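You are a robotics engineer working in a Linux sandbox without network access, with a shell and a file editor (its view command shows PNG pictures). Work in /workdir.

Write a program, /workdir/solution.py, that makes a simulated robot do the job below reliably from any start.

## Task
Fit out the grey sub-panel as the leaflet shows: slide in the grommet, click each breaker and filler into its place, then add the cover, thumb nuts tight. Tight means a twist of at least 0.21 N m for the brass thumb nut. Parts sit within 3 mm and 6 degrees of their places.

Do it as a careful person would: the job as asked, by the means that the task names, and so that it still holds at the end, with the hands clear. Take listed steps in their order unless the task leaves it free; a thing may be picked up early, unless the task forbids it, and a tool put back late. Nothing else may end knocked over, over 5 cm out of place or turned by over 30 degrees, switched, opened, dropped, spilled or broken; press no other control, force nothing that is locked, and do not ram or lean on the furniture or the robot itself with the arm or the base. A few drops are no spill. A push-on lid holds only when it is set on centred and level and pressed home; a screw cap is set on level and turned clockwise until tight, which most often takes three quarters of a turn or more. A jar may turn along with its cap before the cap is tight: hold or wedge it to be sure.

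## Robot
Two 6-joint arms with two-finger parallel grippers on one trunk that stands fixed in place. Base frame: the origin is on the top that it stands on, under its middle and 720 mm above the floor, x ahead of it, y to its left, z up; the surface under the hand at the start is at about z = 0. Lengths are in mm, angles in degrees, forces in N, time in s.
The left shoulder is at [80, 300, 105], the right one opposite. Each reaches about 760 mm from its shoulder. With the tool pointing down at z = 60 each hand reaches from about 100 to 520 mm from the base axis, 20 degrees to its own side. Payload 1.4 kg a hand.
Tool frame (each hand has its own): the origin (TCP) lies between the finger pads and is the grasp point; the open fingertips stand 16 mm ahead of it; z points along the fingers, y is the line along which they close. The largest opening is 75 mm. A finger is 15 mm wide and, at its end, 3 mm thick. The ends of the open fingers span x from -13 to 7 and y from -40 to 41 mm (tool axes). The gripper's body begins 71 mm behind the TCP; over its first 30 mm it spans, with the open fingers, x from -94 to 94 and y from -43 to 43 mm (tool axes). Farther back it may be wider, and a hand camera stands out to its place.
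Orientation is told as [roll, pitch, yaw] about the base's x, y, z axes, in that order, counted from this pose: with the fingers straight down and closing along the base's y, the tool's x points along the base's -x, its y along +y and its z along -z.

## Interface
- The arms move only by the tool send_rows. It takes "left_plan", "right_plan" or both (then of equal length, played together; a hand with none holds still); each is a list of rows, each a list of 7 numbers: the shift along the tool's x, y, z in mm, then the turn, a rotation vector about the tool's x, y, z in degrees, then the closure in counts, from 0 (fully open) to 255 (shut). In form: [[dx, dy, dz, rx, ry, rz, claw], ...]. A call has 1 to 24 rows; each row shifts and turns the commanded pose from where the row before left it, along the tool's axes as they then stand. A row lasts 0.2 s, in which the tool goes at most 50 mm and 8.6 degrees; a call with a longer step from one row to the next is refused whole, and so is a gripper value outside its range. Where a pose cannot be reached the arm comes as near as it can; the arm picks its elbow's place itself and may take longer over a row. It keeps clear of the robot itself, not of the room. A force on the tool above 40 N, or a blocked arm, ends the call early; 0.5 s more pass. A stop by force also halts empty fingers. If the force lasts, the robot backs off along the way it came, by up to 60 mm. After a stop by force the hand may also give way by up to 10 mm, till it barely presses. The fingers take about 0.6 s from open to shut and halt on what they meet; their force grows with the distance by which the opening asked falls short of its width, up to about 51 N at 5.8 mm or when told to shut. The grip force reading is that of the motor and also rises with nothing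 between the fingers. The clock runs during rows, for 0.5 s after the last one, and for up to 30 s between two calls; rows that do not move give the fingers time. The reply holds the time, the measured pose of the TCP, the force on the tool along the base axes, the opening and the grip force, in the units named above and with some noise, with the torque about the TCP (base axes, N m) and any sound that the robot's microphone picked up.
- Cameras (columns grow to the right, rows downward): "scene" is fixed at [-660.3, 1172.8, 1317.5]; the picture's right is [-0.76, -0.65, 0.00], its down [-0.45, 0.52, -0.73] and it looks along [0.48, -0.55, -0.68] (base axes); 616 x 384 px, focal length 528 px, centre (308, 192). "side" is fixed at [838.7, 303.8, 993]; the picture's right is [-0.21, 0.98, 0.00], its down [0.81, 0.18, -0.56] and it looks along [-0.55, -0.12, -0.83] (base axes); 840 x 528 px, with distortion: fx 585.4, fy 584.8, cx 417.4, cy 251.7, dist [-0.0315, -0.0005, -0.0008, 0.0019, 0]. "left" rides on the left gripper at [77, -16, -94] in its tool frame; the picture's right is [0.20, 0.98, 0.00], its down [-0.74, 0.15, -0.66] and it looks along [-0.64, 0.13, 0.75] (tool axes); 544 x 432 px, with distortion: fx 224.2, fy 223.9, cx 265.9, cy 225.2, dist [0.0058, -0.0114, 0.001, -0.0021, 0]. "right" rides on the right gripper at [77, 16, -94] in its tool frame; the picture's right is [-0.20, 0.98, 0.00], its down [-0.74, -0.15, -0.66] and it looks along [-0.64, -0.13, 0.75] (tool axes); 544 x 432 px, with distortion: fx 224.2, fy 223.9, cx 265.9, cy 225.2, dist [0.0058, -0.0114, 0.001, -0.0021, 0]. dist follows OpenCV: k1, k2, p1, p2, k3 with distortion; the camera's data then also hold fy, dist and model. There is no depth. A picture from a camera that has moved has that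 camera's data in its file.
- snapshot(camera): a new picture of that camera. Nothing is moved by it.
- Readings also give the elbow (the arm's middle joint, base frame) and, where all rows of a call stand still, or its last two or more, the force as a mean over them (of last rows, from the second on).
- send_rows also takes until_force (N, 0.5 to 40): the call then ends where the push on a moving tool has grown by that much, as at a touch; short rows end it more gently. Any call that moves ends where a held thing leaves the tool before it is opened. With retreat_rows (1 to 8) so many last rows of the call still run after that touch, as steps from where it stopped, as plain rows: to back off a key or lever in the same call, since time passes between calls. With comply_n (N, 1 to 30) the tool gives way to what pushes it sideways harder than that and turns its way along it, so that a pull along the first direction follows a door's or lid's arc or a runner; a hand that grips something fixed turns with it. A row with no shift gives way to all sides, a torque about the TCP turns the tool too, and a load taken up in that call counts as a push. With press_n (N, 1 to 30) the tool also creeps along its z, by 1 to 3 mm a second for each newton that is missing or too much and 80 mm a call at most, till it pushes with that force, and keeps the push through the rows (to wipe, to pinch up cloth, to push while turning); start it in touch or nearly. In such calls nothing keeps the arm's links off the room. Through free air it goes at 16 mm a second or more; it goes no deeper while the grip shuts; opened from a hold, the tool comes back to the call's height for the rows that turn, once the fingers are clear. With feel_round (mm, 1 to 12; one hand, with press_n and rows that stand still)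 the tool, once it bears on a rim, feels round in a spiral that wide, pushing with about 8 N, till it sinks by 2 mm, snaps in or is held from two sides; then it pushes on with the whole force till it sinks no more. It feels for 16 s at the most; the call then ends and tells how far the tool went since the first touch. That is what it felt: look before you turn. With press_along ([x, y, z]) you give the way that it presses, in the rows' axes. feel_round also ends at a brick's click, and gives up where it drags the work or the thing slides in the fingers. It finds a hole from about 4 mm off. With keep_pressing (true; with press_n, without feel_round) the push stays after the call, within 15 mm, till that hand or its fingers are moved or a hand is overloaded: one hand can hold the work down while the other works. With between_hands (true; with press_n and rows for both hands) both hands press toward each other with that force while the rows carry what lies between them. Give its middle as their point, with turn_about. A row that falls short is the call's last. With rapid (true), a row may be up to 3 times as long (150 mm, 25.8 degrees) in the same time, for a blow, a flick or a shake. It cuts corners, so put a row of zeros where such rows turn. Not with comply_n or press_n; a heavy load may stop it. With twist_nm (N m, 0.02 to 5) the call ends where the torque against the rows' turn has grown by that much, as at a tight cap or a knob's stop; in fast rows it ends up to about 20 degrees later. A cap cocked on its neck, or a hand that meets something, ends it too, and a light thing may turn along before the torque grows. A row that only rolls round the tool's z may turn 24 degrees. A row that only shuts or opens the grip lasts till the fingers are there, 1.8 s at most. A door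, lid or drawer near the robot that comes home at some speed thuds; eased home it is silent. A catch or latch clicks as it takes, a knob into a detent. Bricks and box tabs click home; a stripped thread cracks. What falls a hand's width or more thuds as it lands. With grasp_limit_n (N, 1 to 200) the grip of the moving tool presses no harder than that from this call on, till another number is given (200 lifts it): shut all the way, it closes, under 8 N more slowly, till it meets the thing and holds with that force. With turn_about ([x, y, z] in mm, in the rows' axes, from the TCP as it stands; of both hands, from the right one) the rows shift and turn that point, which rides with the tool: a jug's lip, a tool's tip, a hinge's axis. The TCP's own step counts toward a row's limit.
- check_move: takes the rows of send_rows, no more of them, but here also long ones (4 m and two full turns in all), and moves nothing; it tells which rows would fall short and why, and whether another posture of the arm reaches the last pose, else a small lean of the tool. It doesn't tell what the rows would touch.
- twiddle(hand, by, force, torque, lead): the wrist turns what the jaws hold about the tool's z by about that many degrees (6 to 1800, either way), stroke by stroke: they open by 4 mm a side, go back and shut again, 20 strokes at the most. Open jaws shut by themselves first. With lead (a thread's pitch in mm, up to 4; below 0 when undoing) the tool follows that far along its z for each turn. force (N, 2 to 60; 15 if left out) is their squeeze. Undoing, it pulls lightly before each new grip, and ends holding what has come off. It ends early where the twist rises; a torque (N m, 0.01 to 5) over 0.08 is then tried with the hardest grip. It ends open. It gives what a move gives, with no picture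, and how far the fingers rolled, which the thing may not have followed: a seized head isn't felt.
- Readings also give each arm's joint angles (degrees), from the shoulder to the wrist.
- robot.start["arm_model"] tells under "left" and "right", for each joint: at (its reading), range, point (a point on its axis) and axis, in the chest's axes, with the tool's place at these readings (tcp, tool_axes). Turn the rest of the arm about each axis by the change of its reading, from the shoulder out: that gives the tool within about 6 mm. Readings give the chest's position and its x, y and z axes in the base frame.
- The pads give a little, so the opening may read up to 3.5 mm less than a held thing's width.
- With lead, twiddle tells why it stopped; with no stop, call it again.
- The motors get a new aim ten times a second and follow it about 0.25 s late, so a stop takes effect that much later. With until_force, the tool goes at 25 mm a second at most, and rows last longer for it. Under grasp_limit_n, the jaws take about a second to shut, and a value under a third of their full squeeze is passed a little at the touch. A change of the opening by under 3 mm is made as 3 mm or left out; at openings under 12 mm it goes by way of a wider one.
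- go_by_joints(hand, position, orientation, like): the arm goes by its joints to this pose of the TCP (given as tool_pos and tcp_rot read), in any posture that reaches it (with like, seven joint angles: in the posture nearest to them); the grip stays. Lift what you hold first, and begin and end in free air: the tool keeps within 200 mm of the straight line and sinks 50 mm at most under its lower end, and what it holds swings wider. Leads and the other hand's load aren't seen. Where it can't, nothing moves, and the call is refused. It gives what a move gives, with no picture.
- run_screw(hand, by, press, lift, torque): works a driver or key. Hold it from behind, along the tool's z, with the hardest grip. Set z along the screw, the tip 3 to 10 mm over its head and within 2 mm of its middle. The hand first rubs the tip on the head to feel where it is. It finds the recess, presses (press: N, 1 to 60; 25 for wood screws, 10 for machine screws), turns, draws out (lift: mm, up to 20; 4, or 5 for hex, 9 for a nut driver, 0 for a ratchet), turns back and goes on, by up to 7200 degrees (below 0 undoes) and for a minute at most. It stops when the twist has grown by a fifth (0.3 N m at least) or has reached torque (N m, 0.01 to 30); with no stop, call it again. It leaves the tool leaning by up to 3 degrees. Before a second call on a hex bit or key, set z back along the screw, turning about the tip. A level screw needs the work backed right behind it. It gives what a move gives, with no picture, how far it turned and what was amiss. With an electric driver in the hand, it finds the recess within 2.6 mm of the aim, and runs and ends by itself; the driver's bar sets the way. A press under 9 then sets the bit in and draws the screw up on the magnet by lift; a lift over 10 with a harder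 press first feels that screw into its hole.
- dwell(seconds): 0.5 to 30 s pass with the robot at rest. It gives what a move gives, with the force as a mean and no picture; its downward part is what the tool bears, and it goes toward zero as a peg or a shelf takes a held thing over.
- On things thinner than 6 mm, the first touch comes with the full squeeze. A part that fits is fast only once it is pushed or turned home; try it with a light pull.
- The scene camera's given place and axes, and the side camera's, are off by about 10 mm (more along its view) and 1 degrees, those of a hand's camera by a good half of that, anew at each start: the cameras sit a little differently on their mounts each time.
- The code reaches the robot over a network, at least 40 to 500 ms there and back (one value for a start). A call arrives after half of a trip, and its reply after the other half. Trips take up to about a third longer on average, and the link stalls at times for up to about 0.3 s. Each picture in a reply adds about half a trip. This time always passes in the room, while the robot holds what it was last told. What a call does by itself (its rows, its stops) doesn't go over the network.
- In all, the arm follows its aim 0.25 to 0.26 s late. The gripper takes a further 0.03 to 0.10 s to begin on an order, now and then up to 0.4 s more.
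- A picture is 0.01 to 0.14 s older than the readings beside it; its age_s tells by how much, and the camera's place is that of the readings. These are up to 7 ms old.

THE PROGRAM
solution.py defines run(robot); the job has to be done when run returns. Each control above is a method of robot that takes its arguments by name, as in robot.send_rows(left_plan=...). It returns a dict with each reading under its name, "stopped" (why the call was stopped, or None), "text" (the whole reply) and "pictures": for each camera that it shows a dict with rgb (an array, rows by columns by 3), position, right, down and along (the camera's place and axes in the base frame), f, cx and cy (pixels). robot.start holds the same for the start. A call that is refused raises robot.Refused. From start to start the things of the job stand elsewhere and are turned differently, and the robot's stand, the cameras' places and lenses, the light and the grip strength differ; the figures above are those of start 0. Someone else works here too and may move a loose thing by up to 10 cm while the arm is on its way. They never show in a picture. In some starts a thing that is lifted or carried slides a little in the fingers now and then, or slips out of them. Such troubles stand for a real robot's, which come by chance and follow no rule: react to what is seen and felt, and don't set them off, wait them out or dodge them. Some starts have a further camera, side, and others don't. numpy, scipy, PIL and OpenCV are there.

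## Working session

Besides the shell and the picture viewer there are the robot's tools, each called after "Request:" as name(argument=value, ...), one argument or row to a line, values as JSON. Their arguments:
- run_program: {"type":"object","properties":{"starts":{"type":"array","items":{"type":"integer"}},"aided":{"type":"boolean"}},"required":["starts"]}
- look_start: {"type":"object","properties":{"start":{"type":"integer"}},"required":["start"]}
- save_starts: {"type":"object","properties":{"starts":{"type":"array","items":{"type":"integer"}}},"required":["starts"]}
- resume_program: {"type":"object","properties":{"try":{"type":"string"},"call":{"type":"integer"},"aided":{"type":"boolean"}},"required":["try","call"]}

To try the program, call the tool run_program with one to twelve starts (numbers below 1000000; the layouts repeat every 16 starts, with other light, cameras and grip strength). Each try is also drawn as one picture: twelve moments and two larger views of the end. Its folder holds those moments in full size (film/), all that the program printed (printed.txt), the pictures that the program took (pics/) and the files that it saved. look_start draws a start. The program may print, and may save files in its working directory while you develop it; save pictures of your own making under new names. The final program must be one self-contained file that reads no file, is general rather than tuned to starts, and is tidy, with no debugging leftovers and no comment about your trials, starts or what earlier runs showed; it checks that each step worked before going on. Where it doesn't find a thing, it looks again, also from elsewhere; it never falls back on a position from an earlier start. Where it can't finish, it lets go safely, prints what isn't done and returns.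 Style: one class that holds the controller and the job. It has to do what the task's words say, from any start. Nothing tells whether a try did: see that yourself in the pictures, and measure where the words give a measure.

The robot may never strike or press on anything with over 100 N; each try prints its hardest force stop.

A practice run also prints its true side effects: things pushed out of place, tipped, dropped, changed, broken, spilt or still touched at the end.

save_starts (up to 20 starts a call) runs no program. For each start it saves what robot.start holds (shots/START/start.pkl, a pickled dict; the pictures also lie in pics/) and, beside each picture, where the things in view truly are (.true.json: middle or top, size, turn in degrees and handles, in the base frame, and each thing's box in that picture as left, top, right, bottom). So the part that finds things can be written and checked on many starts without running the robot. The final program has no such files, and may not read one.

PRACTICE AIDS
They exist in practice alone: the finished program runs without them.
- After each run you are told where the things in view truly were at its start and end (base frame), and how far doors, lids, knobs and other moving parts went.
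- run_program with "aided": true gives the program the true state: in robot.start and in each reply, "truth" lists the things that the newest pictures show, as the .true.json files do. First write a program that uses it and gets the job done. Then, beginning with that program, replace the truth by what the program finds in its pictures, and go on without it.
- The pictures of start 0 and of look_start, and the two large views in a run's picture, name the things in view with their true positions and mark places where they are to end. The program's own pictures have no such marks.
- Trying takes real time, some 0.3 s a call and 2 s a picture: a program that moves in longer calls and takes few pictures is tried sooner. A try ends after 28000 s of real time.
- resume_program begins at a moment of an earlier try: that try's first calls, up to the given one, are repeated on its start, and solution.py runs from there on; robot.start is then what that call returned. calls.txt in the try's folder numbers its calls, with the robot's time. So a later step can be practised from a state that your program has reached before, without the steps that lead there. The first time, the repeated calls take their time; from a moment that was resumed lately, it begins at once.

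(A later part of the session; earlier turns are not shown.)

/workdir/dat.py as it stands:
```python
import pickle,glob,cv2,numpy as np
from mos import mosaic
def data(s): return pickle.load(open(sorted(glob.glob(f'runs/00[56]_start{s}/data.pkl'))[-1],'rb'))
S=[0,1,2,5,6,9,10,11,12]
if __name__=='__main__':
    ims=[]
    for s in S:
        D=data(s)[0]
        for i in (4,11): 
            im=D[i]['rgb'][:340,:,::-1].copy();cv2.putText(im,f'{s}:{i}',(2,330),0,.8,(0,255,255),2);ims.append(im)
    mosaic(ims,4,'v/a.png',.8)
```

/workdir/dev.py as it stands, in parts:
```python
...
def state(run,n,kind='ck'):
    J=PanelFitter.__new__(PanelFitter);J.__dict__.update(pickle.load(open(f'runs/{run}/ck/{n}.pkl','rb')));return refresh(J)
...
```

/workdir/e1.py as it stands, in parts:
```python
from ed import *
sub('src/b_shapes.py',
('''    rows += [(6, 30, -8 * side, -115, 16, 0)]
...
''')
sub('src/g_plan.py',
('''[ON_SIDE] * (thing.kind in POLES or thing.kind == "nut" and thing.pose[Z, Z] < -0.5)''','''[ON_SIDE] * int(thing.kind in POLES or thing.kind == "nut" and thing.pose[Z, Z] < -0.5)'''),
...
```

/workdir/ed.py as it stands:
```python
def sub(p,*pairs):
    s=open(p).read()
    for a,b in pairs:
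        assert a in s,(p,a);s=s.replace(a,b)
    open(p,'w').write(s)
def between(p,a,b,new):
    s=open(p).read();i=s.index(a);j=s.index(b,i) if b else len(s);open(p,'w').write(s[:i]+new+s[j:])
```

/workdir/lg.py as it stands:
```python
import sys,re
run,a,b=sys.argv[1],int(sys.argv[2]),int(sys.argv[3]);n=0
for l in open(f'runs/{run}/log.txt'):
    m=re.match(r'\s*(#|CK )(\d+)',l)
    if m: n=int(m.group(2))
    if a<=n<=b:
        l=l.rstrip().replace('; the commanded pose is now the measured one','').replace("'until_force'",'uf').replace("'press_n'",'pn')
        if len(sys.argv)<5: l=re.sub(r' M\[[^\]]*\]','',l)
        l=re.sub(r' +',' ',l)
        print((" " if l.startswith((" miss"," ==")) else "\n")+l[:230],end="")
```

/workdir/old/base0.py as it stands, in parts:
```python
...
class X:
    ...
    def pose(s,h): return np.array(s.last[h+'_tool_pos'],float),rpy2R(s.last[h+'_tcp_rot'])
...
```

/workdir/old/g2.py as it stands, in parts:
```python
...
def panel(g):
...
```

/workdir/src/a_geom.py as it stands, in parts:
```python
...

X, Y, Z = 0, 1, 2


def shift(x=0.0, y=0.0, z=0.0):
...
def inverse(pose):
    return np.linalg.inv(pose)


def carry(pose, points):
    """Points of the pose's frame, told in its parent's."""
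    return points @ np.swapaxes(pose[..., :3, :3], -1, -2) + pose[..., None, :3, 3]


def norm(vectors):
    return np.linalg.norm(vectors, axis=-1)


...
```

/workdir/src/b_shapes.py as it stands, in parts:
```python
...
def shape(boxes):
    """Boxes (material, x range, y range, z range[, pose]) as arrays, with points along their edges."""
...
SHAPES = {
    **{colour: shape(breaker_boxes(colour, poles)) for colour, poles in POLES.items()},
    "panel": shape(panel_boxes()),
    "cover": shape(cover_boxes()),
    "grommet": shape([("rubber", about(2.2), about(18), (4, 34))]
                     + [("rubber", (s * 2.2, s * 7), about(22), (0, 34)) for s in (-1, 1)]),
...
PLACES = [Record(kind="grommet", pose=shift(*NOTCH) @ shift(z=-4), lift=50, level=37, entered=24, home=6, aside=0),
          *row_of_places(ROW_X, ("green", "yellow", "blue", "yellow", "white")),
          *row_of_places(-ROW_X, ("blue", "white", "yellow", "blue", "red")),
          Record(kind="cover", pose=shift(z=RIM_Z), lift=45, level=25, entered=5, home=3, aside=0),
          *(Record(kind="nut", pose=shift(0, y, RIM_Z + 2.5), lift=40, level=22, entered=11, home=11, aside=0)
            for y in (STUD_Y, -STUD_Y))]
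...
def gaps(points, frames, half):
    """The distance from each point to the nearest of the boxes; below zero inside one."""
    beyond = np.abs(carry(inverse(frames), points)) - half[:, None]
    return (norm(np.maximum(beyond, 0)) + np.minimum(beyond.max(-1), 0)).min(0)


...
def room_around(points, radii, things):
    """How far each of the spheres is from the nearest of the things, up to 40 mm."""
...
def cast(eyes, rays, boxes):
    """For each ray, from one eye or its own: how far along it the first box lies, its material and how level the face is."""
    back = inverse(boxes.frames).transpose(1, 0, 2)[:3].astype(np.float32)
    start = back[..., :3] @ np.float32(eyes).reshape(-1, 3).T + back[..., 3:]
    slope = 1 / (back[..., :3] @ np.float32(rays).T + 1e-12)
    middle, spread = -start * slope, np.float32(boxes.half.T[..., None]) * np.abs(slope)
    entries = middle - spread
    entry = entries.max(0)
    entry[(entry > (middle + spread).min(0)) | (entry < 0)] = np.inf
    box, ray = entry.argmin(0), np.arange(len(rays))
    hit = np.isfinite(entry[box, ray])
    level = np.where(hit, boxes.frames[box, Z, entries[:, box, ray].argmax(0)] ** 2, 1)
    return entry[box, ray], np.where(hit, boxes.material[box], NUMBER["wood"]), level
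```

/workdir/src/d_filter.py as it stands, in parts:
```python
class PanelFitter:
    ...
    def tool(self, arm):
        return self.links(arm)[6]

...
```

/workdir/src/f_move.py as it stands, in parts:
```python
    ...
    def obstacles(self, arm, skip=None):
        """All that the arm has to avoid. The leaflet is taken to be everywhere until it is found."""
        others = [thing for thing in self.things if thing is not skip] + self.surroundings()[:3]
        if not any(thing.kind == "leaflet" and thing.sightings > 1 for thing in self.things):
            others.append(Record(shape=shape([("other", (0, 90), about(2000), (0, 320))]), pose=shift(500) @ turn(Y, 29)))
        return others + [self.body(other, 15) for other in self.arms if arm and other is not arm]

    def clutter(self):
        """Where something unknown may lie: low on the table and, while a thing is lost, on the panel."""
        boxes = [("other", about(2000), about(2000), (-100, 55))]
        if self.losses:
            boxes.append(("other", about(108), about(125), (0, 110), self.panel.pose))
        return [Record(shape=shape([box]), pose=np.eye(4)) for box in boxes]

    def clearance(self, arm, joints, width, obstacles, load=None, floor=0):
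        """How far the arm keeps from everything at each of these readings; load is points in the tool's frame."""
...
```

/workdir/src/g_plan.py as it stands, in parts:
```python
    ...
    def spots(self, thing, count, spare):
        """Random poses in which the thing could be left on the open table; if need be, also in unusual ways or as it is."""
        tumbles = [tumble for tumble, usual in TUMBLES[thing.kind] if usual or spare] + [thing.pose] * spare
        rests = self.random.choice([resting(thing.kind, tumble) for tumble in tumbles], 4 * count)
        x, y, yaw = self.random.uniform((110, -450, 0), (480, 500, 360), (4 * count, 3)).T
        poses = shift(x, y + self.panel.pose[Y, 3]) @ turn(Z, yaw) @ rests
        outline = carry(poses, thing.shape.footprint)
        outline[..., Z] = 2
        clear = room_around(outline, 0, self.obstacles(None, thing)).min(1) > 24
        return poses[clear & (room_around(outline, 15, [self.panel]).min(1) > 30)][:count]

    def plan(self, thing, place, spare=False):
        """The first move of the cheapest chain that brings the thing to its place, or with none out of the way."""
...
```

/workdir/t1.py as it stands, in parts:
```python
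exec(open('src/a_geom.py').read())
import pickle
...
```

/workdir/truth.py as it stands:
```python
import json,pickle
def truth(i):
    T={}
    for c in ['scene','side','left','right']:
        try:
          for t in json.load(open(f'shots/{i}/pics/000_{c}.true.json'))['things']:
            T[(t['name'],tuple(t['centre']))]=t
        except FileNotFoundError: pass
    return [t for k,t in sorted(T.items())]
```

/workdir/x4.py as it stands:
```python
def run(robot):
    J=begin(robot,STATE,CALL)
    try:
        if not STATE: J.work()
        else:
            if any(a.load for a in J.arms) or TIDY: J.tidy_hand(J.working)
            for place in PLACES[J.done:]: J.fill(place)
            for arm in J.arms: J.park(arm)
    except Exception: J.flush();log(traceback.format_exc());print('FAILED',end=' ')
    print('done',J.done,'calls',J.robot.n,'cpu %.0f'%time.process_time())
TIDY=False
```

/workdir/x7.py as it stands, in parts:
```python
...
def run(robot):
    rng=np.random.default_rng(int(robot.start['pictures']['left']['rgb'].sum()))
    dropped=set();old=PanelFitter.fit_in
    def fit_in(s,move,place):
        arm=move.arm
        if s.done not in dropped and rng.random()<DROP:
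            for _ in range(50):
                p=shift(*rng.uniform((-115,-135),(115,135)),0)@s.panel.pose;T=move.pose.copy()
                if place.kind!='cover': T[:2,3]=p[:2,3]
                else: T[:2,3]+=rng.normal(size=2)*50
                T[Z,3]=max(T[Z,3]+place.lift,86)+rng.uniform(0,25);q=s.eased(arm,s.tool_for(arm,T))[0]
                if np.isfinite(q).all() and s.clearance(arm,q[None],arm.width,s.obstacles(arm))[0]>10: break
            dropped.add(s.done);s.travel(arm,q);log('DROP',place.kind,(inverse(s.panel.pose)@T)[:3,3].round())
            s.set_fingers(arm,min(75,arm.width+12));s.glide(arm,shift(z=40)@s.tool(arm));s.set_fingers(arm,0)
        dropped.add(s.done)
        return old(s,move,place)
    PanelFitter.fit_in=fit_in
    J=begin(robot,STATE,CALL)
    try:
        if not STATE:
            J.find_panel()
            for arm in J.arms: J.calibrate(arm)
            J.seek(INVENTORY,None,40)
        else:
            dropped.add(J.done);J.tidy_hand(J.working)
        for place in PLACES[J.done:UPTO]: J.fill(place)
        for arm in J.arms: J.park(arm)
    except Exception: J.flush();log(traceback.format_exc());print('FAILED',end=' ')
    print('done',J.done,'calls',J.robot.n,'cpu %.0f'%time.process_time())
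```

Request:
run_program(
  starts=[1,3,4,6,8,9,10,11,12,13,14,15],
  aided=true,
)

```text
start 1: the program ran to its end; ended at 1765 s after 1022 calls; force stops 0; side effects: none; picture: runs/027_start1/film.png
truly, at the start (base frame, mm): black cable grommet middle [187.0, -5.0, 17.0], turned 16.0 degrees; grey panel cover middle [364.0, 133.0, 13.0], turned 0.0 degrees; green double breaker middle [109.0, -474.0, 25.0], turned -87.0 degrees; yellow single breaker middle [180.0, -615.0, 12.0], turned -44.0 degrees; blue single breaker middle [530.0, -519.0, 12.0], turned -75.0 degrees; yellow single breaker middle [463.0, -88.0, 12.0], turned -42.0 degrees; white blank filler middle [389.0, -442.0, 12.0], turned 29.0 degrees; blue single breaker middle [288.0, -458.0, 12.0], turned 59.0 degrees; white blank filler middle [457.0, -632.0, 12.0], turned -178.0 degrees; yellow single breaker middle [186.0, -356.0, 12.0], turned 137.0 degrees; blue single breaker middle [386.0, -352.0, 12.0], turned -81.0 degrees; red double breaker middle [480.0, -357.0, 25.0], turned 85.0 degrees; brass thumb nut middle [369.0, -17.0, 9.0], turned 24.0 degrees; brass thumb nut middle [189.0, 302.0, 9.0], turned -76.0 degrees
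truly, at the end (base frame, mm): black cable grommet middle [189.0, -160.0, 39.0], turned 90.0 degrees; grey panel cover middle [296.0, -161.0, 69.0], turned 90.0 degrees; green double breaker middle [340.0, -110.0, 46.0], turned -91.0 degrees; yellow single breaker middle [340.0, -198.0, 45.0], turned 90.0 degrees; blue single breaker middle [250.0, -173.0, 45.0], turned 90.0 degrees; yellow single breaker middle [250.0, -147.0, 45.0], turned 90.0 degrees; white blank filler middle [340.0, -223.0, 42.0], turned 90.0 degrees; blue single breaker middle [340.0, -173.0, 45.0], turned -90.0 degrees; white blank filler middle [250.0, -121.0, 41.0], turned 90.0 degrees; yellow single breaker middle [340.0, -148.0, 45.0], turned 90.0 degrees; blue single breaker middle [250.0, -95.0, 45.0], turned -91.0 degrees; red double breaker middle [250.0, -211.0, 45.0], turned 90.0 degrees; brass thumb nut middle [295.0, -57.0, 68.0], turned 51.0 degrees; brass thumb nut middle [295.0, -263.0, 68.0], turned -30.0 degrees
166 the fingers do not get to the yellow; done 14 calls 1022 cpu 144

start 3: the program ran to its end; ended at 2067 s after 939 calls; force stops 0; side effects: none; picture: runs/027_start3/film.png
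truly, at the start (base frame, mm): black cable grommet middle [71.0, 500.0, 17.0], turned -76.0 degrees; grey panel cover middle [351.0, 455.0, 13.0], turned -11.0 degrees; green double breaker middle [247.0, -83.0, 25.0], turned 15.0 degrees; yellow single breaker middle [289.0, -191.0, 12.0], turned 12.0 degrees; blue single breaker middle [187.0, -307.0, 12.0], turned -158.0 degrees; yellow single breaker middle [451.0, -290.0, 12.0], turned 143.0 degrees; white blank filler middle [465.0, 98.0, 12.0], turned -106.0 degrees; blue single breaker middle [298.0, -313.0, 12.0], turned -170.0 degrees; white blank filler middle [385.0, -149.0, 12.0], turned 147.0 degrees; yellow single breaker middle [436.0, 12.0, 12.0], turned -88.0 degrees; blue single breaker middle [135.0, -168.0, 12.0], turned 21.0 degrees; red double breaker middle [124.0, -59.0, 25.0], turned 56.0 degrees; brass thumb nut middle [331.0, 655.0, 9.0], turned 93.0 degrees; brass thumb nut middle [153.0, 611.0, 9.0], turned -64.0 degrees; leaflet middle [619.0, 126.0, 133.0], turned -91.0 degrees
truly, at the end (base frame, mm): black cable grommet middle [189.0, 139.0, 39.0], turned 90.0 degrees; grey panel cover middle [295.0, 139.0, 69.0], turned -90.0 degrees; green double breaker middle [339.0, 191.0, 45.0], turned 90.0 degrees; yellow single breaker middle [340.0, 153.0, 45.0], turned 90.0 degrees; blue single breaker middle [250.0, 128.0, 45.0], turned -90.0 degrees; yellow single breaker middle [250.0, 154.0, 45.0], turned -90.0 degrees; white blank filler middle [341.0, 77.0, 42.0], turned -90.0 degrees; blue single breaker middle [250.0, 204.0, 45.0], turned -90.0 degrees; white blank filler middle [250.0, 179.0, 41.0], turned -90.0 degrees; yellow single breaker middle [340.0, 102.0, 45.0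], turned -90.0 degrees; blue single breaker middle [340.0, 128.0, 45.0], turned -90.0 degrees; red double breaker middle [250.0, 89.0, 45.0], turned 90.0 degrees; brass thumb nut middle [295.0, 37.0, 68.0], turned -80.0 degrees; brass thumb nut middle [295.0, 243.0, 68.0], turned -65.0 degrees; handle dome middle [245.0, -805.0, 16.0], turned -90.0 degrees
375 no clear way for the right arm; done 14 calls 939 cpu 129

start 4: the program ran to its end; ended at 2097 s after 1047 calls; force stops 0; side effects: none; picture: runs/027_start4/film.png
truly, at the start (base frame, mm): black cable grommet middle [354.0, 372.0, 17.0], turned 34.0 degrees; grey panel cover middle [293.0, 220.0, 13.0], turned -3.0 degrees; green double breaker middle [210.0, -388.0, 25.0], turned -124.0 degrees; yellow single breaker middle [414.0, -462.0, 12.0], turned -137.0 degrees; blue single breaker middle [307.0, -393.0, 12.0], turned 59.0 degrees; yellow single breaker middle [453.0, -179.0, 12.0], turned -66.0 degrees; white blank filler middle [436.0, -71.0, 12.0], turned -150.0 degrees; blue single breaker middle [159.0, -288.0, 12.0], turned -100.0 degrees; white blank filler middle [316.0, -519.0, 12.0], turned 14.0 degrees; yellow single breaker middle [115.0, -2.0, 12.0], turned 162.0 degrees; blue single breaker middle [328.0, -283.0, 12.0], turned -162.0 degrees; red double breaker middle [412.0, -297.0, 25.0], turned 5.0 degrees; brass thumb nut middle [459.0, 157.0, 9.0], turned -11.0 degrees; brass thumb nut middle [425.0, 397.0, 9.0], turned 140.0 degrees; leaflet middle [604.0, -85.0, 133.0], turned -90.0 degrees
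truly, at the end (base frame, mm): black cable grommet middle [188.0, -60.0, 39.0], turned -90.0 degrees; grey panel cover middle [295.0, -59.0, 69.0], turned -90.0 degrees; green double breaker middle [340.0, -9.0, 45.0], turned -90.0 degrees; yellow single breaker middle [340.0, -98.0, 45.0], turned -90.0 degrees; blue single breaker middle [340.0, -73.0, 45.0], turned -91.0 degrees; yellow single breaker middle [250.0, -48.0, 45.0], turned -91.0 degrees; white blank filler middle [250.0, -21.0, 42.0], turned 90.0 degrees; blue single breaker middle [250.0, -73.0, 45.0], turned -90.0 degrees; white blank filler middle [340.0, -124.0, 41.0], turned -90.0 degrees; yellow single breaker middle [340.0, -47.0, 45.0], turned 90.0 degrees; blue single breaker middle [250.0, 4.0, 45.0], turned -90.0 degrees; red double breaker middle [250.0, -111.0, 45.0], turned -91.0 degrees; brass thumb nut middle [295.0, 43.0, 68.0], turned -5.0 degrees; brass thumb nut middle [295.0, -163.0, 68.0], turned -65.0 degrees
510 no clear way for the left arm; done 14 calls 1047 cpu 187

start 6: the program ran to its end; ended at 2849 s after 1519 calls; force stops 0; side effects: none; picture: runs/027_start6/film.png
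truly, at the start (base frame, mm): black cable grommet middle [246.0, 546.0, 17.0], turned -123.0 degrees; grey panel cover middle [394.0, 383.0, 13.0], turned 4.0 degrees; green double breaker middle [436.0, -53.0, 25.0], turned 104.0 degrees; yellow single breaker middle [346.0, -282.0, 12.0], turned 11.0 degrees; blue single breaker middle [81.0, -152.0, 12.0], turned 2.0 degrees; yellow single breaker middle [372.0, -172.0, 12.0], turned 56.0 degrees; white blank filler middle [244.0, -212.0, 12.0], turned -126.0 degrees; blue single breaker middle [430.0, -388.0, 12.0], turned 167.0 degrees; white blank filler middle [230.0, -406.0, 12.0], turned -79.0 degrees; yellow single breaker middle [460.0, 42.0, 12.0], turned -173.0 degrees; blue single breaker middle [110.0, -8.0, 12.0], turned 47.0 degrees; red double breaker middle [496.0, -227.0, 25.0], turned -50.0 degrees; brass thumb nut middle [440.0, 548.0, 9.0], turned 73.0 degrees; brass thumb nut middle [456.0, 201.0, 9.0], turned -32.0 degrees; leaflet middle [619.0, 40.0, 133.0], turned -90.0 degrees
truly, at the end (base frame, mm): black cable grommet middle [188.0, 41.0, 39.0], turned 90.0 degrees; grey panel cover middle [294.0, 41.0, 69.0], turned -90.0 degrees; green double breaker middle [340.0, 91.0, 45.0], turned 90.0 degrees; yellow single breaker middle [340.0, 2.0, 45.0], turned -90.0 degrees; blue single breaker middle [250.0, 27.0, 45.0], turned -90.0 degrees; yellow single breaker middle [340.0, 53.0, 45.0], turned 90.0 degrees; white blank filler middle [340.0, -23.0, 42.0], turned -90.0 degrees; blue single breaker middle [340.0, 28.0, 45.0], turned -90.0 degrees; white blank filler middle [250.0, 79.0, 41.0], turned -90.0 degrees; yellow single breaker middle [250.0, 53.0, 45.0], turned -90.0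 degrees; blue single breaker middle [250.0, 104.0, 45.0], turned 90.0 degrees; red double breaker middle [249.0, -11.0, 45.0], turned -91.0 degrees; brass thumb nut middle [295.0, -63.0, 68.0], turned -32.0 degrees; brass thumb nut middle [295.0, 143.0, 68.0], turned -59.0 degrees
153 the green has slipped out of the fingers; 166 the green is not where it was; 176 the green is not where it was; 710 the white is not where it was; 796 the yellow has slipped out of the fingers; 946 no clear way for the right arm; done 14 calls 1519 cpu 294

start 8: the program did not end by itself; ended at 1411 s after 784 calls; force stops 0; side effects: none; picture: runs/027_start8/film.png
truly, at the start (base frame, mm): black cable grommet middle [372.0, 644.0, 17.0], turned -40.0 degrees; grey panel cover middle [276.0, 457.0, 13.0], turned 8.0 degrees; green double breaker middle [434.0, -149.0, 25.0], turned -1.0 degrees; yellow single breaker middle [143.0, -212.0, 12.0], turned -162.0 degrees; blue single breaker middle [311.0, -106.0, 12.0], turned -47.0 degrees; yellow single breaker middle [466.0, 106.0, 12.0], turned -172.0 degrees; white blank filler middle [108.0, -77.0, 12.0], turned 122.0 degrees; blue single breaker middle [442.0, -360.0, 12.0], turned -58.0 degrees; white blank filler middle [261.0, -207.0, 12.0], turned -51.0 degrees; yellow single breaker middle [333.0, -346.0, 12.0], turned -133.0 degrees; blue single breaker middle [126.0, 38.0, 12.0], turned -85.0 degrees; red double breaker middle [424.0, -43.0, 25.0], turned -29.0 degrees; brass thumb nut middle [470.0, 292.0, 9.0], turned 173.0 degrees; brass thumb nut middle [118.0, 635.0, 9.0], turned -27.0 degrees; leaflet middle [619.0, 140.0, 133.0], turned -90.0 degrees
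truly, at the end (base frame, mm): black cable grommet middle [188.0, 140.0, 39.0], turned 90.0 degrees; grey panel cover middle [276.0, 457.0, 13.0], turned 8.0 degrees; green double breaker middle [340.0, 191.0, 45.0], turned -90.0 degrees; yellow single breaker middle [340.0, 102.0, 45.0], turned 90.0 degrees; blue single breaker middle [339.0, 128.0, 45.0], turned -90.0 degrees; yellow single breaker middle [250.0, 153.0, 45.0], turned -90.0 degrees; white blank filler middle [340.0, 77.0, 42.0], turned 90.0 degrees; blue single breaker middle [250.0, 128.0, 45.0], turned -90.0 degrees; white blank filler middle [250.0, 179.0, 42.0], turned -90.0 degrees; yellow single breaker middle [340.0, 153.0, 45.0], turned 90.0 degrees; blue single breaker middle [250.0, 204.0, 45.0], turned -90.0 degrees; red double breaker middle [250.0, 90.0, 45.0], turned -90.0 degrees; brass thumb nut middle [470.0, 292.0, 9.0], turned 173.0 degrees; brass thumb nut middle [118.0, 635.0, 9.0], turned -27.0 degrees; leaflet middle [619.0, 140.0, 133.0], turned -90.0 degrees; handle dome middle [245.0, -805.0, 16.0], turned -90.0 degrees
488 no clear way for the right arm; 491 no clear way for the right arm;

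start 9: the program ran to its end; ended at 1940 s after 1058 calls; force stops 0; side effects: none; picture: runs/027_start9/film.png
truly, at the start (base frame, mm): black cable grommet middle [62.0, 67.0, 17.0], turned 104.0 degrees; grey panel cover middle [293.0, 64.0, 13.0], turned -12.0 degrees; green double breaker middle [434.0, -438.0, 25.0], turned 66.0 degrees; yellow single breaker middle [388.0, -634.0, 12.0], turned -16.0 degrees; blue single breaker middle [365.0, -545.0, 12.0], turned 88.0 degrees; yellow single breaker middle [143.0, -279.0, 31.0], turned -175.0 degrees; white blank filler middle [535.0, -615.0, 12.0], turned -115.0 degrees; blue single breaker middle [100.0, -497.0, 12.0], turned -113.0 degrees; white blank filler middle [228.0, -558.0, 12.0], turned -101.0 degrees; yellow single breaker middle [67.0, -640.0, 12.0], turned -81.0 degrees; blue single breaker middle [341.0, -435.0, 12.0], turned -13.0 degrees; red double breaker middle [298.0, -652.0, 25.0], turned 62.0 degrees; brass thumb nut middle [239.0, 288.0, 9.0], turned 55.0 degrees; brass thumb nut middle [507.0, 9.0, 9.0], turned -165.0 degrees
truly, at the end (base frame, mm): black cable grommet middle [188.0, -260.0, 39.0], turned -90.0 degrees; grey panel cover middle [296.0, -260.0, 69.0], turned 90.0 degrees; green double breaker middle [340.0, -209.0, 45.0], turned -90.0 degrees; yellow single breaker middle [340.0, -298.0, 45.0], turned 90.0 degrees; blue single breaker middle [250.0, -196.0, 45.0], turned 90.0 degrees; yellow single breaker middle [250.0, -247.0, 45.0], turned -90.0 degrees; white blank filler middle [250.0, -222.0, 41.0], turned 90.0 degrees; blue single breaker middle [340.0, -273.0, 45.0], turned 90.0 degrees; white blank filler middle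 [340.0, -324.0, 42.0], turned -90.0 degrees; yellow single breaker middle [340.0, -247.0, 45.0], turned 90.0 degrees; blue single breaker middle [250.0, -273.0, 45.0], turned 90.0 degrees; red double breaker middle [250.0, -311.0, 45.0], turned 90.0 degrees; brass thumb nut middle [295.0, -363.0, 68.0], turned -78.0 degrees; brass thumb nut middle [295.0, -157.0, 68.0], turned -74.0 degrees
607 no way is found to bring a yellow to its place; 608 no way is found to bring a yellow to its place; done 14 calls 1058 cpu 170

start 10: the program ran to its end; ended at 2029 s after 968 calls; force stops 0; side effects: none; picture: runs/027_start10/film.png
truly, at the start (base frame, mm): black cable grommet middle [111.0, 674.0, 17.0], turned -161.0 degrees; grey panel cover middle [317.0, 635.0, 13.0], turned 167.0 degrees; green double breaker middle [360.0, 105.0, 25.0], turned 168.0 degrees; yellow single breaker middle [353.0, -38.0, 12.0], turned 11.0 degrees; blue single breaker middle [516.0, 51.0, 12.0], turned -166.0 degrees; yellow single breaker middle [271.0, 127.0, 12.0], turned -105.0 degrees; white blank filler middle [456.0, 222.0, 12.0], turned -44.0 degrees; blue single breaker middle [155.0, -17.0, 12.0], turned -30.0 degrees; white blank filler middle [287.0, -131.0, 12.0], turned 5.0 degrees; yellow single breaker middle [468.0, -47.0, 12.0], turned -123.0 degrees; blue single breaker middle [462.0, 355.0, 12.0], turned -157.0 degrees; red double breaker middle [108.0, 144.0, 25.0], turned -127.0 degrees; brass thumb nut middle [270.0, 821.0, 9.0], turned -59.0 degrees; brass thumb nut middle [99.0, 556.0, 9.0], turned 116.0 degrees; leaflet middle [619.0, 340.0, 133.0], turned -90.0 degrees; handle dome middle [330.0, -605.0, 16.0], turned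 -90.0 degrees
truly, at the end (base frame, mm): black cable grommet middle [188.0, 340.0, 39.0], turned -90.0 degrees; grey panel cover middle [294.0, 341.0, 69.0], turned -90.0 degrees; green double breaker middle [340.0, 391.0, 45.0], turned -90.0 degrees; yellow single breaker middle [250.0, 354.0, 45.0], turned 90.0 degrees; blue single breaker middle [340.0, 328.0, 45.0], turned -90.0 degrees; yellow single breaker middle [340.0, 354.0, 45.0], turned -90.0 degrees; white blank filler middle [250.0, 379.0, 42.0], turned -90.0 degrees; blue single breaker middle [250.0, 404.0, 45.0], turned -90.0 degrees; white blank filler middle [339.0, 277.0, 42.0], turned 90.0 degrees; yellow single breaker middle [339.0, 302.0, 45.0], turned -90.0 degrees; blue single breaker middle [250.0, 328.0, 45.0], turned -90.0 degrees; red double breaker middle [250.0, 289.0, 45.0], turned -90.0 degrees; brass thumb nut middle [295.0, 237.0, 68.0], turned 15.0 degrees; brass thumb nut middle [295.0, 443.0, 68.0], turned 32.0 degrees; handle dome middle [245.0, -605.0, 16.0], turned -90.0 degrees; handle dome middle [330.0, -605.0, 16.0], turned -90.0 degrees
122 the grommet has slipped out of the fingers; 162 the green is not where it was; 516 the yellow has slipped out of the fingers; 550 the yellow has slipped out of the fingers; done 14 calls 968 cpu 131

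start 11: the program did not end by itself; ended at 1190 s after 724 calls; force stops 0; side effects: none; picture: runs/027_start11/film.png
truly, at the start (base frame, mm): black cable grommet middle [420.0, 264.0, 17.0], turned 162.0 degrees; grey panel cover middle [285.0, 58.0, 13.0], turned -157.0 degrees; green double breaker middle [473.0, -394.0, 25.0], turned -52.0 degrees; yellow single breaker middle [323.0, -769.0, 12.0], turned -14.0 degrees; blue single breaker middle [528.0, -559.0, 12.0], turned -4.0 degrees; yellow single breaker middle [446.0, -494.0, 12.0], turned 177.0 degrees; white blank filler middle [358.0, -671.0, 12.0], turned -141.0 degrees; blue single breaker middle [153.0, -460.0, 12.0], turned -152.0 degrees; white blank filler middle [303.0, -546.0, 12.0], turned -126.0 degrees; yellow single breaker middle [94.0, -589.0, 12.0], turned -154.0 degrees; blue single breaker middle [264.0, -681.0, 12.0], turned 93.0 degrees; red double breaker middle [392.0, -588.0, 31.0], turned -88.0 degrees; brass thumb nut middle [294.0, 277.0, 9.0], turned 64.0 degrees; brass thumb nut middle [147.0, 299.0, 9.0], turned -153.0 degrees
truly, at the end (base frame, mm): black cable grommet middle [188.0, -260.0, 39.0], turned 90.0 degrees; grey panel cover middle [285.0, 58.0, 13.0], turned -157.0 degrees; green double breaker middle [340.0, -209.0, 45.0], turned 90.0 degrees; yellow single breaker middle [250.0, -247.0, 45.0], turned 90.0 degrees; blue single breaker middle [250.0, -273.0, 45.0], turned 90.0 degrees; yellow single breaker middle [340.0, -247.0, 45.0], turned -90.0 degrees; white blank filler middle [250.0, -222.0, 41.0], turned -90.0 degrees; blue single breaker middle [340.0, -272.0, 45.0], turned 90.0 degrees; white blank filler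 middle [340.0, -324.0, 41.0], turned 90.0 degrees; yellow single breaker middle [340.0, -298.0, 45.0], turned -90.0 degrees; blue single breaker middle [250.0, -196.0, 45.0], turned 90.0 degrees; red double breaker middle [250.0, -311.0, 45.0], turned -90.0 degrees; brass thumb nut middle [294.0, 277.0, 9.0], turned 64.0 degrees; brass thumb nut middle [147.0, 299.0, 9.0], turned -153.0 degrees; leaflet middle [620.0, -260.0, 133.0], turned -90.0 degrees
77 the grommet is not where it was; 89 the fingers do not hold the grommet as they should;

start 12: the program ran to its end; ended at 626 s after 308 calls; force stops 0; side effects: none; picture: runs/027_start12/film.png
truly, at the start (base frame, mm): black cable grommet middle [305.0, 291.0, 17.0], turned -27.0 degrees; grey panel cover middle [314.0, 120.0, 13.0], turned 6.0 degrees; green double breaker middle [508.0, -537.0, 25.0], turned -59.0 degrees; yellow single breaker middle [171.0, -493.0, 12.0], turned -23.0 degrees; blue single breaker middle [298.0, -481.0, 12.0], turned 175.0 degrees; yellow single breaker middle [128.0, -117.0, 12.0], turned 128.0 degrees; white blank filler middle [254.0, -376.0, 12.0], turned -81.0 degrees; blue single breaker middle [139.0, -623.0, 12.0], turned -24.0 degrees; white blank filler middle [296.0, -569.0, 12.0], turned -178.0 degrees; yellow single breaker middle [149.0, -210.0, 12.0], turned 81.0 degrees; blue single breaker middle [461.0, -303.0, 12.0], turned 20.0 degrees; red double breaker middle [421.0, -437.0, 25.0], turned -144.0 degrees; brass thumb nut middle [294.0, 376.0, 9.0], turned -40.0 degrees; brass thumb nut middle [487.0, 341.0, 9.0], turned -35.0 degrees; leaflet middle [619.0, -160.0, 133.0], turned -90.0 degrees
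truly, at the end (base frame, mm): black cable grommet middle [189.0, -160.0, 39.0], turned -90.0 degrees; grey panel cover middle [314.0, 120.0, 13.0], turned 6.0 degrees; green double breaker middle [340.0, -109.0, 45.0], turned -90.0 degrees; yellow single breaker middle [173.0, -453.0, 12.0], turned -82.0 degrees; blue single breaker middle [298.0, -481.0, 12.0], turned 175.0 degrees; yellow single breaker middle [128.0, -117.0, 12.0], turned 128.0 degrees; white blank filler middle [254.0, -376.0, 12.0], turned -81.0 degrees; blue single breaker middle [139.0, -623.0, 12.0], turned -24.0 degrees; white blank filler middle [296.0, -569.0, 12.0], turned -178.0 degrees; yellow single breaker middle [149.0, -210.0, 12.0], turned 81.0 degrees; blue single breaker middle [461.0, -303.0, 12.0], turned 20.0 degrees; red double breaker middle [421.0, -437.0, 25.0], turned -144.0 degrees; brass thumb nut middle [294.0, 376.0, 9.0], turned -40.0 degrees; brass thumb nut middle [487.0, 341.0, 9.0], turned -35.0 degrees
277 the yellow has slipped out of the fingers; 308 no clear way for the right arm; 308 no clear way for the right arm; 308 no clear way for the right arm; 308 no clear way for the right arm; 308 no clear way for the right arm; 308 no clear way for the right arm; 308 no clear way for the right arm; 308 no clear way for the right arm; 308 no clear way for the right arm; 308 no clear way for the right arm; 308 no clear way for the right arm; 308 no clear way for the right arm; FAILED done 2 calls 308 cpu 195

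start 13: the program did not end by itself; ended at 1285 s after 831 calls; force stops 0; side effects: none; picture: runs/027_start13/film.png
truly, at the start (base frame, mm): black cable grommet middle [319.0, 695.0, 17.0], turned 154.0 degrees; grey panel cover middle [310.0, 425.0, 13.0], turned 0.0 degrees; green double breaker middle [105.0, 99.0, 25.0], turned -110.0 degrees; yellow single breaker middle [340.0, -197.0, 12.0], turned 162.0 degrees; blue single breaker middle [466.0, 107.0, 12.0], turned -2.0 degrees; yellow single breaker middle [171.0, -93.0, 12.0], turned -127.0 degrees; white blank filler middle [374.0, -301.0, 12.0], turned -68.0 degrees; blue single breaker middle [238.0, -362.0, 12.0], turned -155.0 degrees; white blank filler middle [352.0, -67.0, 12.0], turned 2.0 degrees; yellow single breaker middle [66.0, -146.0, 12.0], turned 23.0 degrees; blue single breaker middle [461.0, -60.0, 12.0], turned -121.0 degrees; red double breaker middle [462.0, -198.0, 25.0], turned -45.0 degrees; brass thumb nut middle [385.0, 284.0, 9.0], turned -85.0 degrees; brass thumb nut middle [406.0, 591.0, 9.0], turned -64.0 degrees; leaflet middle [620.0, 136.0, 133.0], turned -90.0 degrees
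truly, at the end (base frame, mm): black cable grommet middle [188.0, 140.0, 39.0], turned -90.0 degrees; grey panel cover middle [310.0, 425.0, 13.0], turned 0.0 degrees; green double breaker middle [340.0, 191.0, 45.0], turned 90.0 degrees; yellow single breaker middle [340.0, 153.0, 45.0], turned -89.0 degrees; blue single breaker middle [250.0, 204.0, 45.0], turned -90.0 degrees; yellow single breaker middle [340.0, 102.0, 45.0], turned -90.0 degrees; white blank filler middle [250.0, 179.0, 41.0], turned -90.0 degrees; blue single breaker middle [250.0, 128.0, 45.0], turned -90.0 degrees; white blank filler middle [340.0, 77.0, 41.0], turned 90.0 degrees; yellow single breaker middle [250.0, 154.0, 45.0], turned -90.0 degrees; blue single breaker middle [340.0, 128.0, 45.0], turned -89.0 degrees; red double breaker middle [250.0, 89.0, 45.0], turned -90.0 degrees; brass thumb nut middle [385.0, 284.0, 9.0], turned -85.0 degrees; brass thumb nut middle [406.0, 591.0, 9.0], turned -64.0 degrees; leaflet middle [620.0, 136.0, 133.0], turned -90.0 degrees; handle dome middle [245.0, -805.0, 16.0], turned -90.0 degrees
294 the fingers do not get to the yellow;

start 14: the program did not end by itself; ended at 1464 s after 770 calls; force stops 0; side effects: none; picture: runs/027_start14/film.png
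truly, at the start (base frame, mm): black cable grommet middle [503.0, 632.0, 17.0], turned -11.0 degrees; grey panel cover middle [274.0, 449.0, 13.0], turned -170.0 degrees; green double breaker middle [471.0, -51.0, 25.0], turned -10.0 degrees; yellow single breaker middle [355.0, -71.0, 12.0], turned 89.0 degrees; blue single breaker middle [141.0, 53.0, 12.0], turned 31.0 degrees; yellow single breaker middle [470.0, -157.0, 12.0], turned -173.0 degrees; white blank filler middle [380.0, -183.0, 12.0], turned 92.0 degrees; blue single breaker middle [133.0, -89.0, 12.0], turned -145.0 degrees; white blank filler middle [211.0, -337.0, 12.0], turned 126.0 degrees; yellow single breaker middle [455.0, 78.0, 12.0], turned -67.0 degrees; blue single breaker middle [430.0, -305.0, 12.0], turned -165.0 degrees; red double breaker middle [283.0, -190.0, 25.0], turned 123.0 degrees; brass thumb nut middle [563.0, 502.0, 9.0], turned 156.0 degrees; brass thumb nut middle [340.0, 624.0, 9.0], turned -61.0 degrees; leaflet middle [621.0, 142.0, 133.0], turned -90.0 degrees
truly, at the end (base frame, mm): black cable grommet middle [188.0, 140.0, 39.0], turned -90.0 degrees; grey panel cover middle [320.0, 473.0, 13.0], turned -172.0 degrees; green double breaker middle [340.0, 191.0, 45.0], turned 90.0 degrees; blue single breaker middle [250.0, 127.0, 45.0], turned -90.0 degrees; yellow single breaker middle [250.0, 154.0, 45.0], turned -90.0 degrees; white blank filler middle [340.0, 77.0, 42.0], turned 90.0 degrees; blue single breaker middle [340.0, 128.0, 45.0], turned 90.0 degrees; white blank filler middle [250.0, 179.0, 42.0], turned -90.0 degrees; yellow single breaker middle [339.0, 102.0, 45.0], turned -90.0 degrees; blue single breaker middle [250.0, 205.0, 45.0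], turned -90.0 degrees; red double breaker middle [250.0, 90.0, 45.0], turned -90.0 degrees; brass thumb nut middle [563.0, 502.0, 9.0], turned 156.0 degrees; brass thumb nut middle [340.0, 624.0, 9.0], turned -61.0 degrees; leaflet middle [630.0, 142.0, 133.0], turned -92.0 degrees; handle dome middle [245.0, -805.0, 16.0], turned -90.0 degrees; handle dome middle [330.0, -805.0, 16.0], turned -90.0 degrees
134 the green has met something on its way down; 396 the white is not where it was; 641 no clear way for the left arm; 643 tidy: no clear way for the left arm; 701 the red is not where it was; 764 the cover has slipped out of the fingers;

start 15: the program ran to its end; ended at 1435 s after 732 calls; force stops 0; side effects: none; picture: runs/027_start15/film.png
truly, at the start (base frame, mm): black cable grommet middle [110.0, 515.0, 17.0], turned 114.0 degrees; grey panel cover middle [457.0, 546.0, 13.0], turned -1.0 degrees; green double breaker middle [307.0, -175.0, 25.0], turned -179.0 degrees; yellow single breaker middle [409.0, -108.0, 12.0], turned 18.0 degrees; blue single breaker middle [189.0, -374.0, 12.0], turned -177.0 degrees; yellow single breaker middle [227.0, -278.0, 12.0], turned 33.0 degrees; white blank filler middle [46.0, -112.0, 12.0], turned 148.0 degrees; blue single breaker middle [334.0, -282.0, 12.0], turned -147.0 degrees; white blank filler middle [75.0, 103.0, 12.0], turned -130.0 degrees; yellow single breaker middle [450.0, 25.0, 12.0], turned -111.0 degrees; blue single breaker middle [506.0, -141.0, 12.0], turned 139.0 degrees; red double breaker middle [303.0, -74.0, 25.0], turned -143.0 degrees; brass thumb nut middle [53.0, 508.0, 9.0], turned -83.0 degrees; brass thumb nut middle [267.0, 667.0, 9.0],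 turned -94.0 degrees; leaflet middle [622.0, 150.0, 133.0], turned -90.0 degrees
truly, at the end (base frame, mm): black cable grommet middle [189.0, 140.0, 39.0], turned -90.0 degrees; grey panel cover middle [457.0, 546.0, 13.0], turned -1.0 degrees; green double breaker middle [340.0, 191.0, 45.0], turned -91.0 degrees; yellow single breaker middle [339.0, 153.0, 45.0], turned -90.0 degrees; blue single breaker middle [189.0, -374.0, 12.0], turned -177.0 degrees; yellow single breaker middle [227.0, -278.0, 12.0], turned 33.0 degrees; white blank filler middle [46.0, -112.0, 12.0], turned 148.0 degrees; blue single breaker middle [249.0, 205.0, 46.0], turned 90.0 degrees; white blank filler middle [340.0, 77.0, 42.0], turned -90.0 degrees; yellow single breaker middle [340.0, 102.0, 45.0], turned -90.0 degrees; blue single breaker middle [340.0, 128.0, 45.0], turned -90.0 degrees; red double breaker middle [303.0, -74.0, 25.0], turned -143.0 degrees; brass thumb nut middle [53.0, 508.0, 9.0], turned -83.0 degrees; brass thumb nut middle [267.0, 667.0, 9.0], turned -94.0 degrees
158 the yellow is not where it was; 367 the fingers do not get to the white; 378 the fingers do not get to the white; 391 the fingers do not get to the white; 421 the fingers do not get to the white; 591 the fingers do not get to the white; 610 the fingers do not get to the white; 629 the fingers do not get to the white; 651 the fingers do not get to the white; 673 the fingers do not get to the white; 692 the fingers do not get to the white; 710 the fingers do not get to the white; 732 the fingers do not get to the white; FAILED done 7 calls 732 cpu 236
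```

```bash
cd /workdir; for s in 8 11 13 14; do echo == $s; ls runs/027_start$s | tr '\n' ' '; tail -n 4 runs/027_start$s/log.txt | cut -c1-200; tail -n 2 runs/027_start$s/calls.txt | cut -c1-200; tail -n 3 runs/027_start$s/printed.txt | cut -c1-300; echo; du -sh runs/027_start$s; done; df -h /workdir | tail -1; du -sh runs
```

```text
== 8
calls.txt ck film film.png lk log.txt ov pics printed.txt solution.py   #783 l 7  t1410 F[-0.2, 0.0, -1.6] M[0.0, 0.04, 0.02] w67.7 
     miss [-2.5  1.8 -3.1  0.8  0.6  0.1]
  #784 look l PLACED red ('0.80', array([ 1.4, -0.9, -0.9, -1.3, -0.3,  0.4]))
CK 784 advance 11 cover missing [] t1410 cpu 147
783 1410.5 s send_rows
784 1410.7 s snapshot
488 no clear way for the right arm; 491 no clear way for the right arm; 

382M	runs/027_start8
== 11
calls.txt ck film film.png lk log.txt ov pics printed.txt solution.py   #723 r 7  t1190 F[-0.4, -0.5, -1.0] M[0.02, -0.01, 0.04] w67.6 
     miss [-0.6  0.7 -3.1  1.4  0.6  0.1]
  #724 look r PLACED red ('0.78', array([ 0.3,  0.5, -0.3,  0.8,  0.1,  0. ]))
CK 724 advance 11 cover missing [] t1190 cpu 113
723 1189.6 s send_rows
724 1189.7 s snapshot
77 the grommet is not where it was; 89 the fingers do not hold the grommet as they should; 

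409M	runs/027_start11
== 13
calls.txt ck film film.png lk log.txt ov pics printed.txt solution.py   #830 l 7  t1285 F[-0.1, -0.2, -0.7] M[0.01, 0.0, 0.07] w67.5 
     miss [-0.9  1.4 -2.   0.3  0.2  0. ]
  #831 look l PLACED red ('0.82', array([-0.1,  0. , -0.5,  0.6,  0.6,  0.5]))
CK 831 advance 11 cover missing [] t1285 cpu 152
830 1284.7 s send_rows
831 1284.7 s snapshot
294 the fingers do not get to the yellow; 

398M	runs/027_start13
== 14
calls.txt ck film film.png lk log.txt ov pics printed.txt solution.py   #766 look l nut63:0.82/1.7 cov103:0.87/22.5
  #767 l 9  t1460 F[0.6, 0.4, 0.8] M[0.0, 0.02, 0.02] w75.2 
  #768 look l cov103:0.94/0.5
  #769 l 8  t1464 F[0.9, 1.9, 0.2] M[-0.03, -0.04, 0.01] w75.2 
769 1463.6 s send_rows
770 1463.9 s snapshot
134 the green has met something on its way down; 396 the white is not where it was; 641 no clear way for the left arm; 643 tidy: no clear way for the left arm; 701 the red is not where it was; 764 the cover has slipped out of the fingers; 

410M	runs/027_start14
/dev/vda        252G   18G   64G  22% /
16G	runs
```

```bash
cd /workdir && export OMP_NUM_THREADS=1 OPENBLAS_NUM_THREADS=1 && du -sh runs/027_start6 runs/027_start1 && free -m && cat > t53.py <<'EOF'
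from dev import *
import resource,tracemalloc
for run,n in(('027_start8',784),('027_start11',724),('027_start13',831)):
    J=state(run,n);t=[t for t in J.things if t.kind=='cover'][0];tracemalloc.start();t0=time.time()
    m=J.plan(t,PLACES[11]);print(run,m and m.cost,time.time()-t0,tracemalloc.get_traced_memory()[1]/1e6,resource.getrusage(0).ru_maxrss/1e3);tracemalloc.stop()
print(len(J.panel.shape.half),len(SHAPES['cover'].footprint))
EOF
python3 t53.py; rm -rf runs/00* runs/01[0-5]* runs/01[7-9]* runs/02[1-4]*; du -sh runs
```

```text
538M	runs/027_start6
365M	runs/027_start1
               total        used        free      shared  buff/cache   available
Mem:            3984         368        2803          13        1056        3616
Swap:              0           0           0
027_start8 8.850648188560289 5.32814884185791 2175.79071 2222.8
027_start11 8.8390305304258 4.191585063934326 2158.600327 2222.8
027_start13 8.673135346451366 4.094087600708008 2107.441856 2222.8
64 396
14G	runs
```

```bash
cd /workdir && export OMP_NUM_THREADS=1 OPENBLAS_NUM_THREADS=1 && python3 - <<'EOF'
from ed import *
sub('src/b_shapes.py',('''    beyond = np.abs(carry(inverse(frames), points)) - half[:, None]
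    return (norm(np.maximum(beyond, 0)) + np.minimum(beyond.max(-1), 0)).min(0)
''','''    back, parts = inverse(frames).transpose(1, 0, 2)[:3], []
    for part in np.array_split(points, 1 + len(points) * len(half) // BATCH):
        beyond = np.abs(back[..., :3] @ part.T + back[..., 3:]) - half.T[..., None]
        parts.append((np.sqrt((beyond.clip(0) ** 2).sum(0)) + beyond.max(0).clip(None, 0)).min(0))
    return np.concatenate(parts)
'''),('''    back = inverse(boxes.frames).transpose(1, 0, 2)[:3].astype(np.float32)
''','''    if len(rays) * len(boxes.half) > 2 * BATCH:
        parts = np.array_split(np.arange(len(rays)), len(rays) * len(boxes.half) // BATCH + 1)
        results = [cast(eyes[part] if eyes.ndim > 1 else eyes, rays[part], boxes) for part in parts]
        return [np.concatenate(result) for result in zip(*results)]
    back = inverse(boxes.frames).transpose(1, 0, 2)[:3].astype(np.float32)
'''))
sub('src/a_geom.py',('X, Y, Z = 0, 1, 2\n','X, Y, Z = 0, 1, 2\nBATCH = 40000  # So many pairs of a point or ray and a box are worked out at once.\n'))
sub('src/g_plan.py',('''        outline = carry(poses, thing.shape.footprint)
        outline[..., Z] = 2
        clear = room_around(outline, 0, self.obstacles(None, thing)).min(1) > 24
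        return poses[clear & (room_around(outline, 15, [self.panel]).min(1) > 30)][:count]
''','''        obstacles, clear = self.obstacles(None, thing), []
        for part in np.array_split(poses, count // 50):
            outline = carry(part, thing.shape.footprint)
            outline[..., Z] = 2
            clear.append((room_around(outline, 0, obstacles).min(1) > 24) & (room_around(outline, 15, [self.panel]).min(1) > 30))
        return poses[np.concatenate(clear)][:count]
'''))
for f in('x4.py','x7.py'): sub(f,("'cpu %.0f'%time.process_time())","'cpu %.0f'%time.process_time(),'MB',__import__('resource').getrusage(0).ru_maxrss//1000)"))
EOF
python3 t53.py; python3 lg.py 027_start12 274 308 | cut -c1-170 | grep -v "^CK\|ERR no clear" | tail -42
```

```text
027_start8 8.850648188560289 0.7701559066772461 15.482858 104.16
027_start11 8.8390305304258 0.7885036468505859 18.871875 109.388
027_start13 8.673135346451366 0.7285149097442627 11.157295 109.388
64 396
 ~~~~~~~~~~~~~~~^^^^^^^
 File "solution.py", line 1933, in advance
 self.search(place.kind)
 ~~~~~~~~~~~^^^^^^^^^^^^
 File "solution.py", line 1653, in search
 self.seek([needed], None, 25)
 ~~~~~~~~~^^^^^^^^^^^^^^^^^^^^
 File "solution.py", line 1607, in seek
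 arm, posture, view = self.look_from_best(lambda arm, postures: self.in_sight(arm, postures, spots, SIGHT, 0.55) @ weights)
 ~~~~~~~~~~~~~~~~~~~^^^^^^^^^^^^^^^^^^^^^^^^^^^^^^^^^^^^^^^^^^^^^^^^^^^^^^^^^^^^^^^^^^^^^^^^^^^^^^^^^^
 File "solution.py", line 1591, in look_from_best
 self.engage(arm)
 ~~~~~~~~~~~^^^^^
 File "solution.py", line 1354, in engage
 self.park(other)
 ~~~~~~~~~^^^^^^^
 File "solution.py", line 1347, in park
 self.travel(arm, posture, OPEN_WIDTH, blind=True)
 ~~~~~~~~~~~^^^^^^^^^^^^^^^^^^^^^^^^^^^^^^^^^^^^^^
 File "solution.py", line 1303, in travel
 reply = self.follow(arm, self.route(arm, goal, max(arm.width, width or 0), blind), pace)
 ~~~~~~~~~~^^^^^^^^^^^^^^^^^^^^^^^^^^^^^^^^^^^^^^^^^^^^^^
 File "solution.py", line 1269, in route
 raise RuntimeError(f"no clear way for the {arm.name} arm")
RuntimeError: no clear way for the right arm

During handling of the above exception, another exception occurred:

Traceback (most recent call last):
 File "solution.py", line 2097, in run
 if not STATE: J.work()
 ~~~~~~^^
 File "solution.py", line 1975, in work
 self.fill(place)
 ~~~~~~~~~^^^^^^^
 File "solution.py", line 1962, in fill
 self.advance(place)
 ~~~~~~~~~~~~^^^^^^^
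 File "solution.py", line 2060, in advance
 if s.robot.errors>MAXERR[0]: raise KeyError('too many')
 ^^^^^^^^^^^^^^^^^^^^^^^^^^
KeyError: 'too many'
```

```bash
cd /workdir && export OMP_NUM_THREADS=1 OPENBLAS_NUM_THREADS=1 && for s in 3 4 6 8 14; do grep -B3 "ERR no clear" runs/027_start$s/log.txt | cut -c1-130| sed 's/  */ /g' | grep -v "^--\|miss" | sed "s/^/$s /"; done; grep -v "^ *File\|^    " runs/027_start12/log.txt | grep -A12 "#304 " | cut -c1-150; cat > t54.py <<'EOF'
from dev import *
J=state('027_start12',308);a=J.arms[0]
for b in J.arms: print(b.name,b.joints.round(),J.tool(b)[:3,3].round(),b.width)
print(J.panel.pose[:3,3],J.losses)
for o in J.obstacles(a)+J.clutter():
    c=J.clearance(a,a.joints[None],75,[o])[0]
    if c<30: print(getattr(o,'kind','?'),c,o.shape.half[0])
P=np.array([(a.side * swing, -20, 18, -12, 0, 0) for swing in (95, 75, 55, 35, 15, 0, -20)], float)
print(J.clearance(a,P,75,J.obstacles(a)),J.clearance(a,P,75,J.obstacles(a)+J.clutter()))
EOF
python3 t54.py
```

```text
3  #375 r 4 {'until_force': 25} t802 F[0.8, 0.0, -1.7] M[-0.02, 0.02, -0.04] w75.1 
3 ERR no clear way for the right arm 
4  #510 l 4 {'until_force': 25} t952 F[-0.2, -0.8, -1.2] M[0.01, 0.0, 0.01] w75.0 
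4 ERR no clear way for the left arm 
6  #946 check True
6 TAKE blue114 right tilt 45 w 58 at [ 246. -186. 12. 90. 0. -114.] -> [ 137. -143. 0. 0. 0. -105.] last False cost 
6 ERR no clear way for the right arm 
8  #487 l 24 t882 F[0.0, 0.8, 1.3] M[0.01, -0.01, -0.04] w75.0 
8  #488 l 4 t884 F[0.0, 0.0, 0.3] M[-0.02, 0.02, -0.01] w75.0 
8 ERR no clear way for the right arm 
8  #490 check False
8  #491 check False
8 TAKE blue60 right tilt 45 w 58 at [136. 64. 12. 90. 0. 4.] -> [275. -95. 0. 0. 0. 87.] last False cost 24
8 ERR no clear way for the right arm 
14  #640 l 3 t1233 F[0.3, 0.0, 0.1] M[0.04, 0.03, 0.02] w57.6 
14  #641 l 5 t1235 F[0.6, -1.0, -1.7] M[-0.04, -0.06, -0.01] w57.6 
14 ERR no clear way for the left arm 
14 CK 641 tidy t1235 cpu 121
14  #643 check True
14  #642 look l LOAD True 0.51>0.84 [-2. -0.1 -2.5]
14 ERR no clear way for the left arm 
  #304 look r 
  #305 r 24  t612 F[-1.1, -0.4, 0.5] M[0.06, 0.03, 0.02] w75.2 
  STRAY= [  11. -356.   42.] tilt 57 colour 0.1 edges 0.4 showing 0.7 gap -0.9 [  19. -380.   25.   39.  -46. -120.]
  entered False
  #306 look r 
  #307 r 24  t624 F[-0.7, 0.0, 2.0] M[-0.07, 0.08, 0.02] w75.2 
  #308 r 18  t625 F[0.8, -0.4, -2.9] M[0.0, -0.04, -0.09] w75.2 right hand out of reach, approached as far as the arm can: row 6 (row 6: the arm can't
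ERR no clear way for the right arm 
CK 308 tidy t625 cpu 97
CK 308 advance 2 yellow missing ['yellow'] t625 cpu 97
ERR no clear way for the right arm 
CK 308 tidy t625 cpu 106
CK 308 advance 2 yellow missing ['yellow'] t625 cpu 106
right [-160.  -21.  -19.  107.  -35.  137.] [  98. -159.  449.] 75.2
left [ 35. -20.  18. -12.  -0.  -0.] [221. 407. 179.] 74.8
[ 290.14 -165.27    0.  ] [('yellow', array([ 166.29, -416.82,   45.32]))]
[38.26 38.26 38.26 38.26 38.26 38.26 38.26] [38.26 38.26 38.26 38.26 38.26 38.26 38.26]
```

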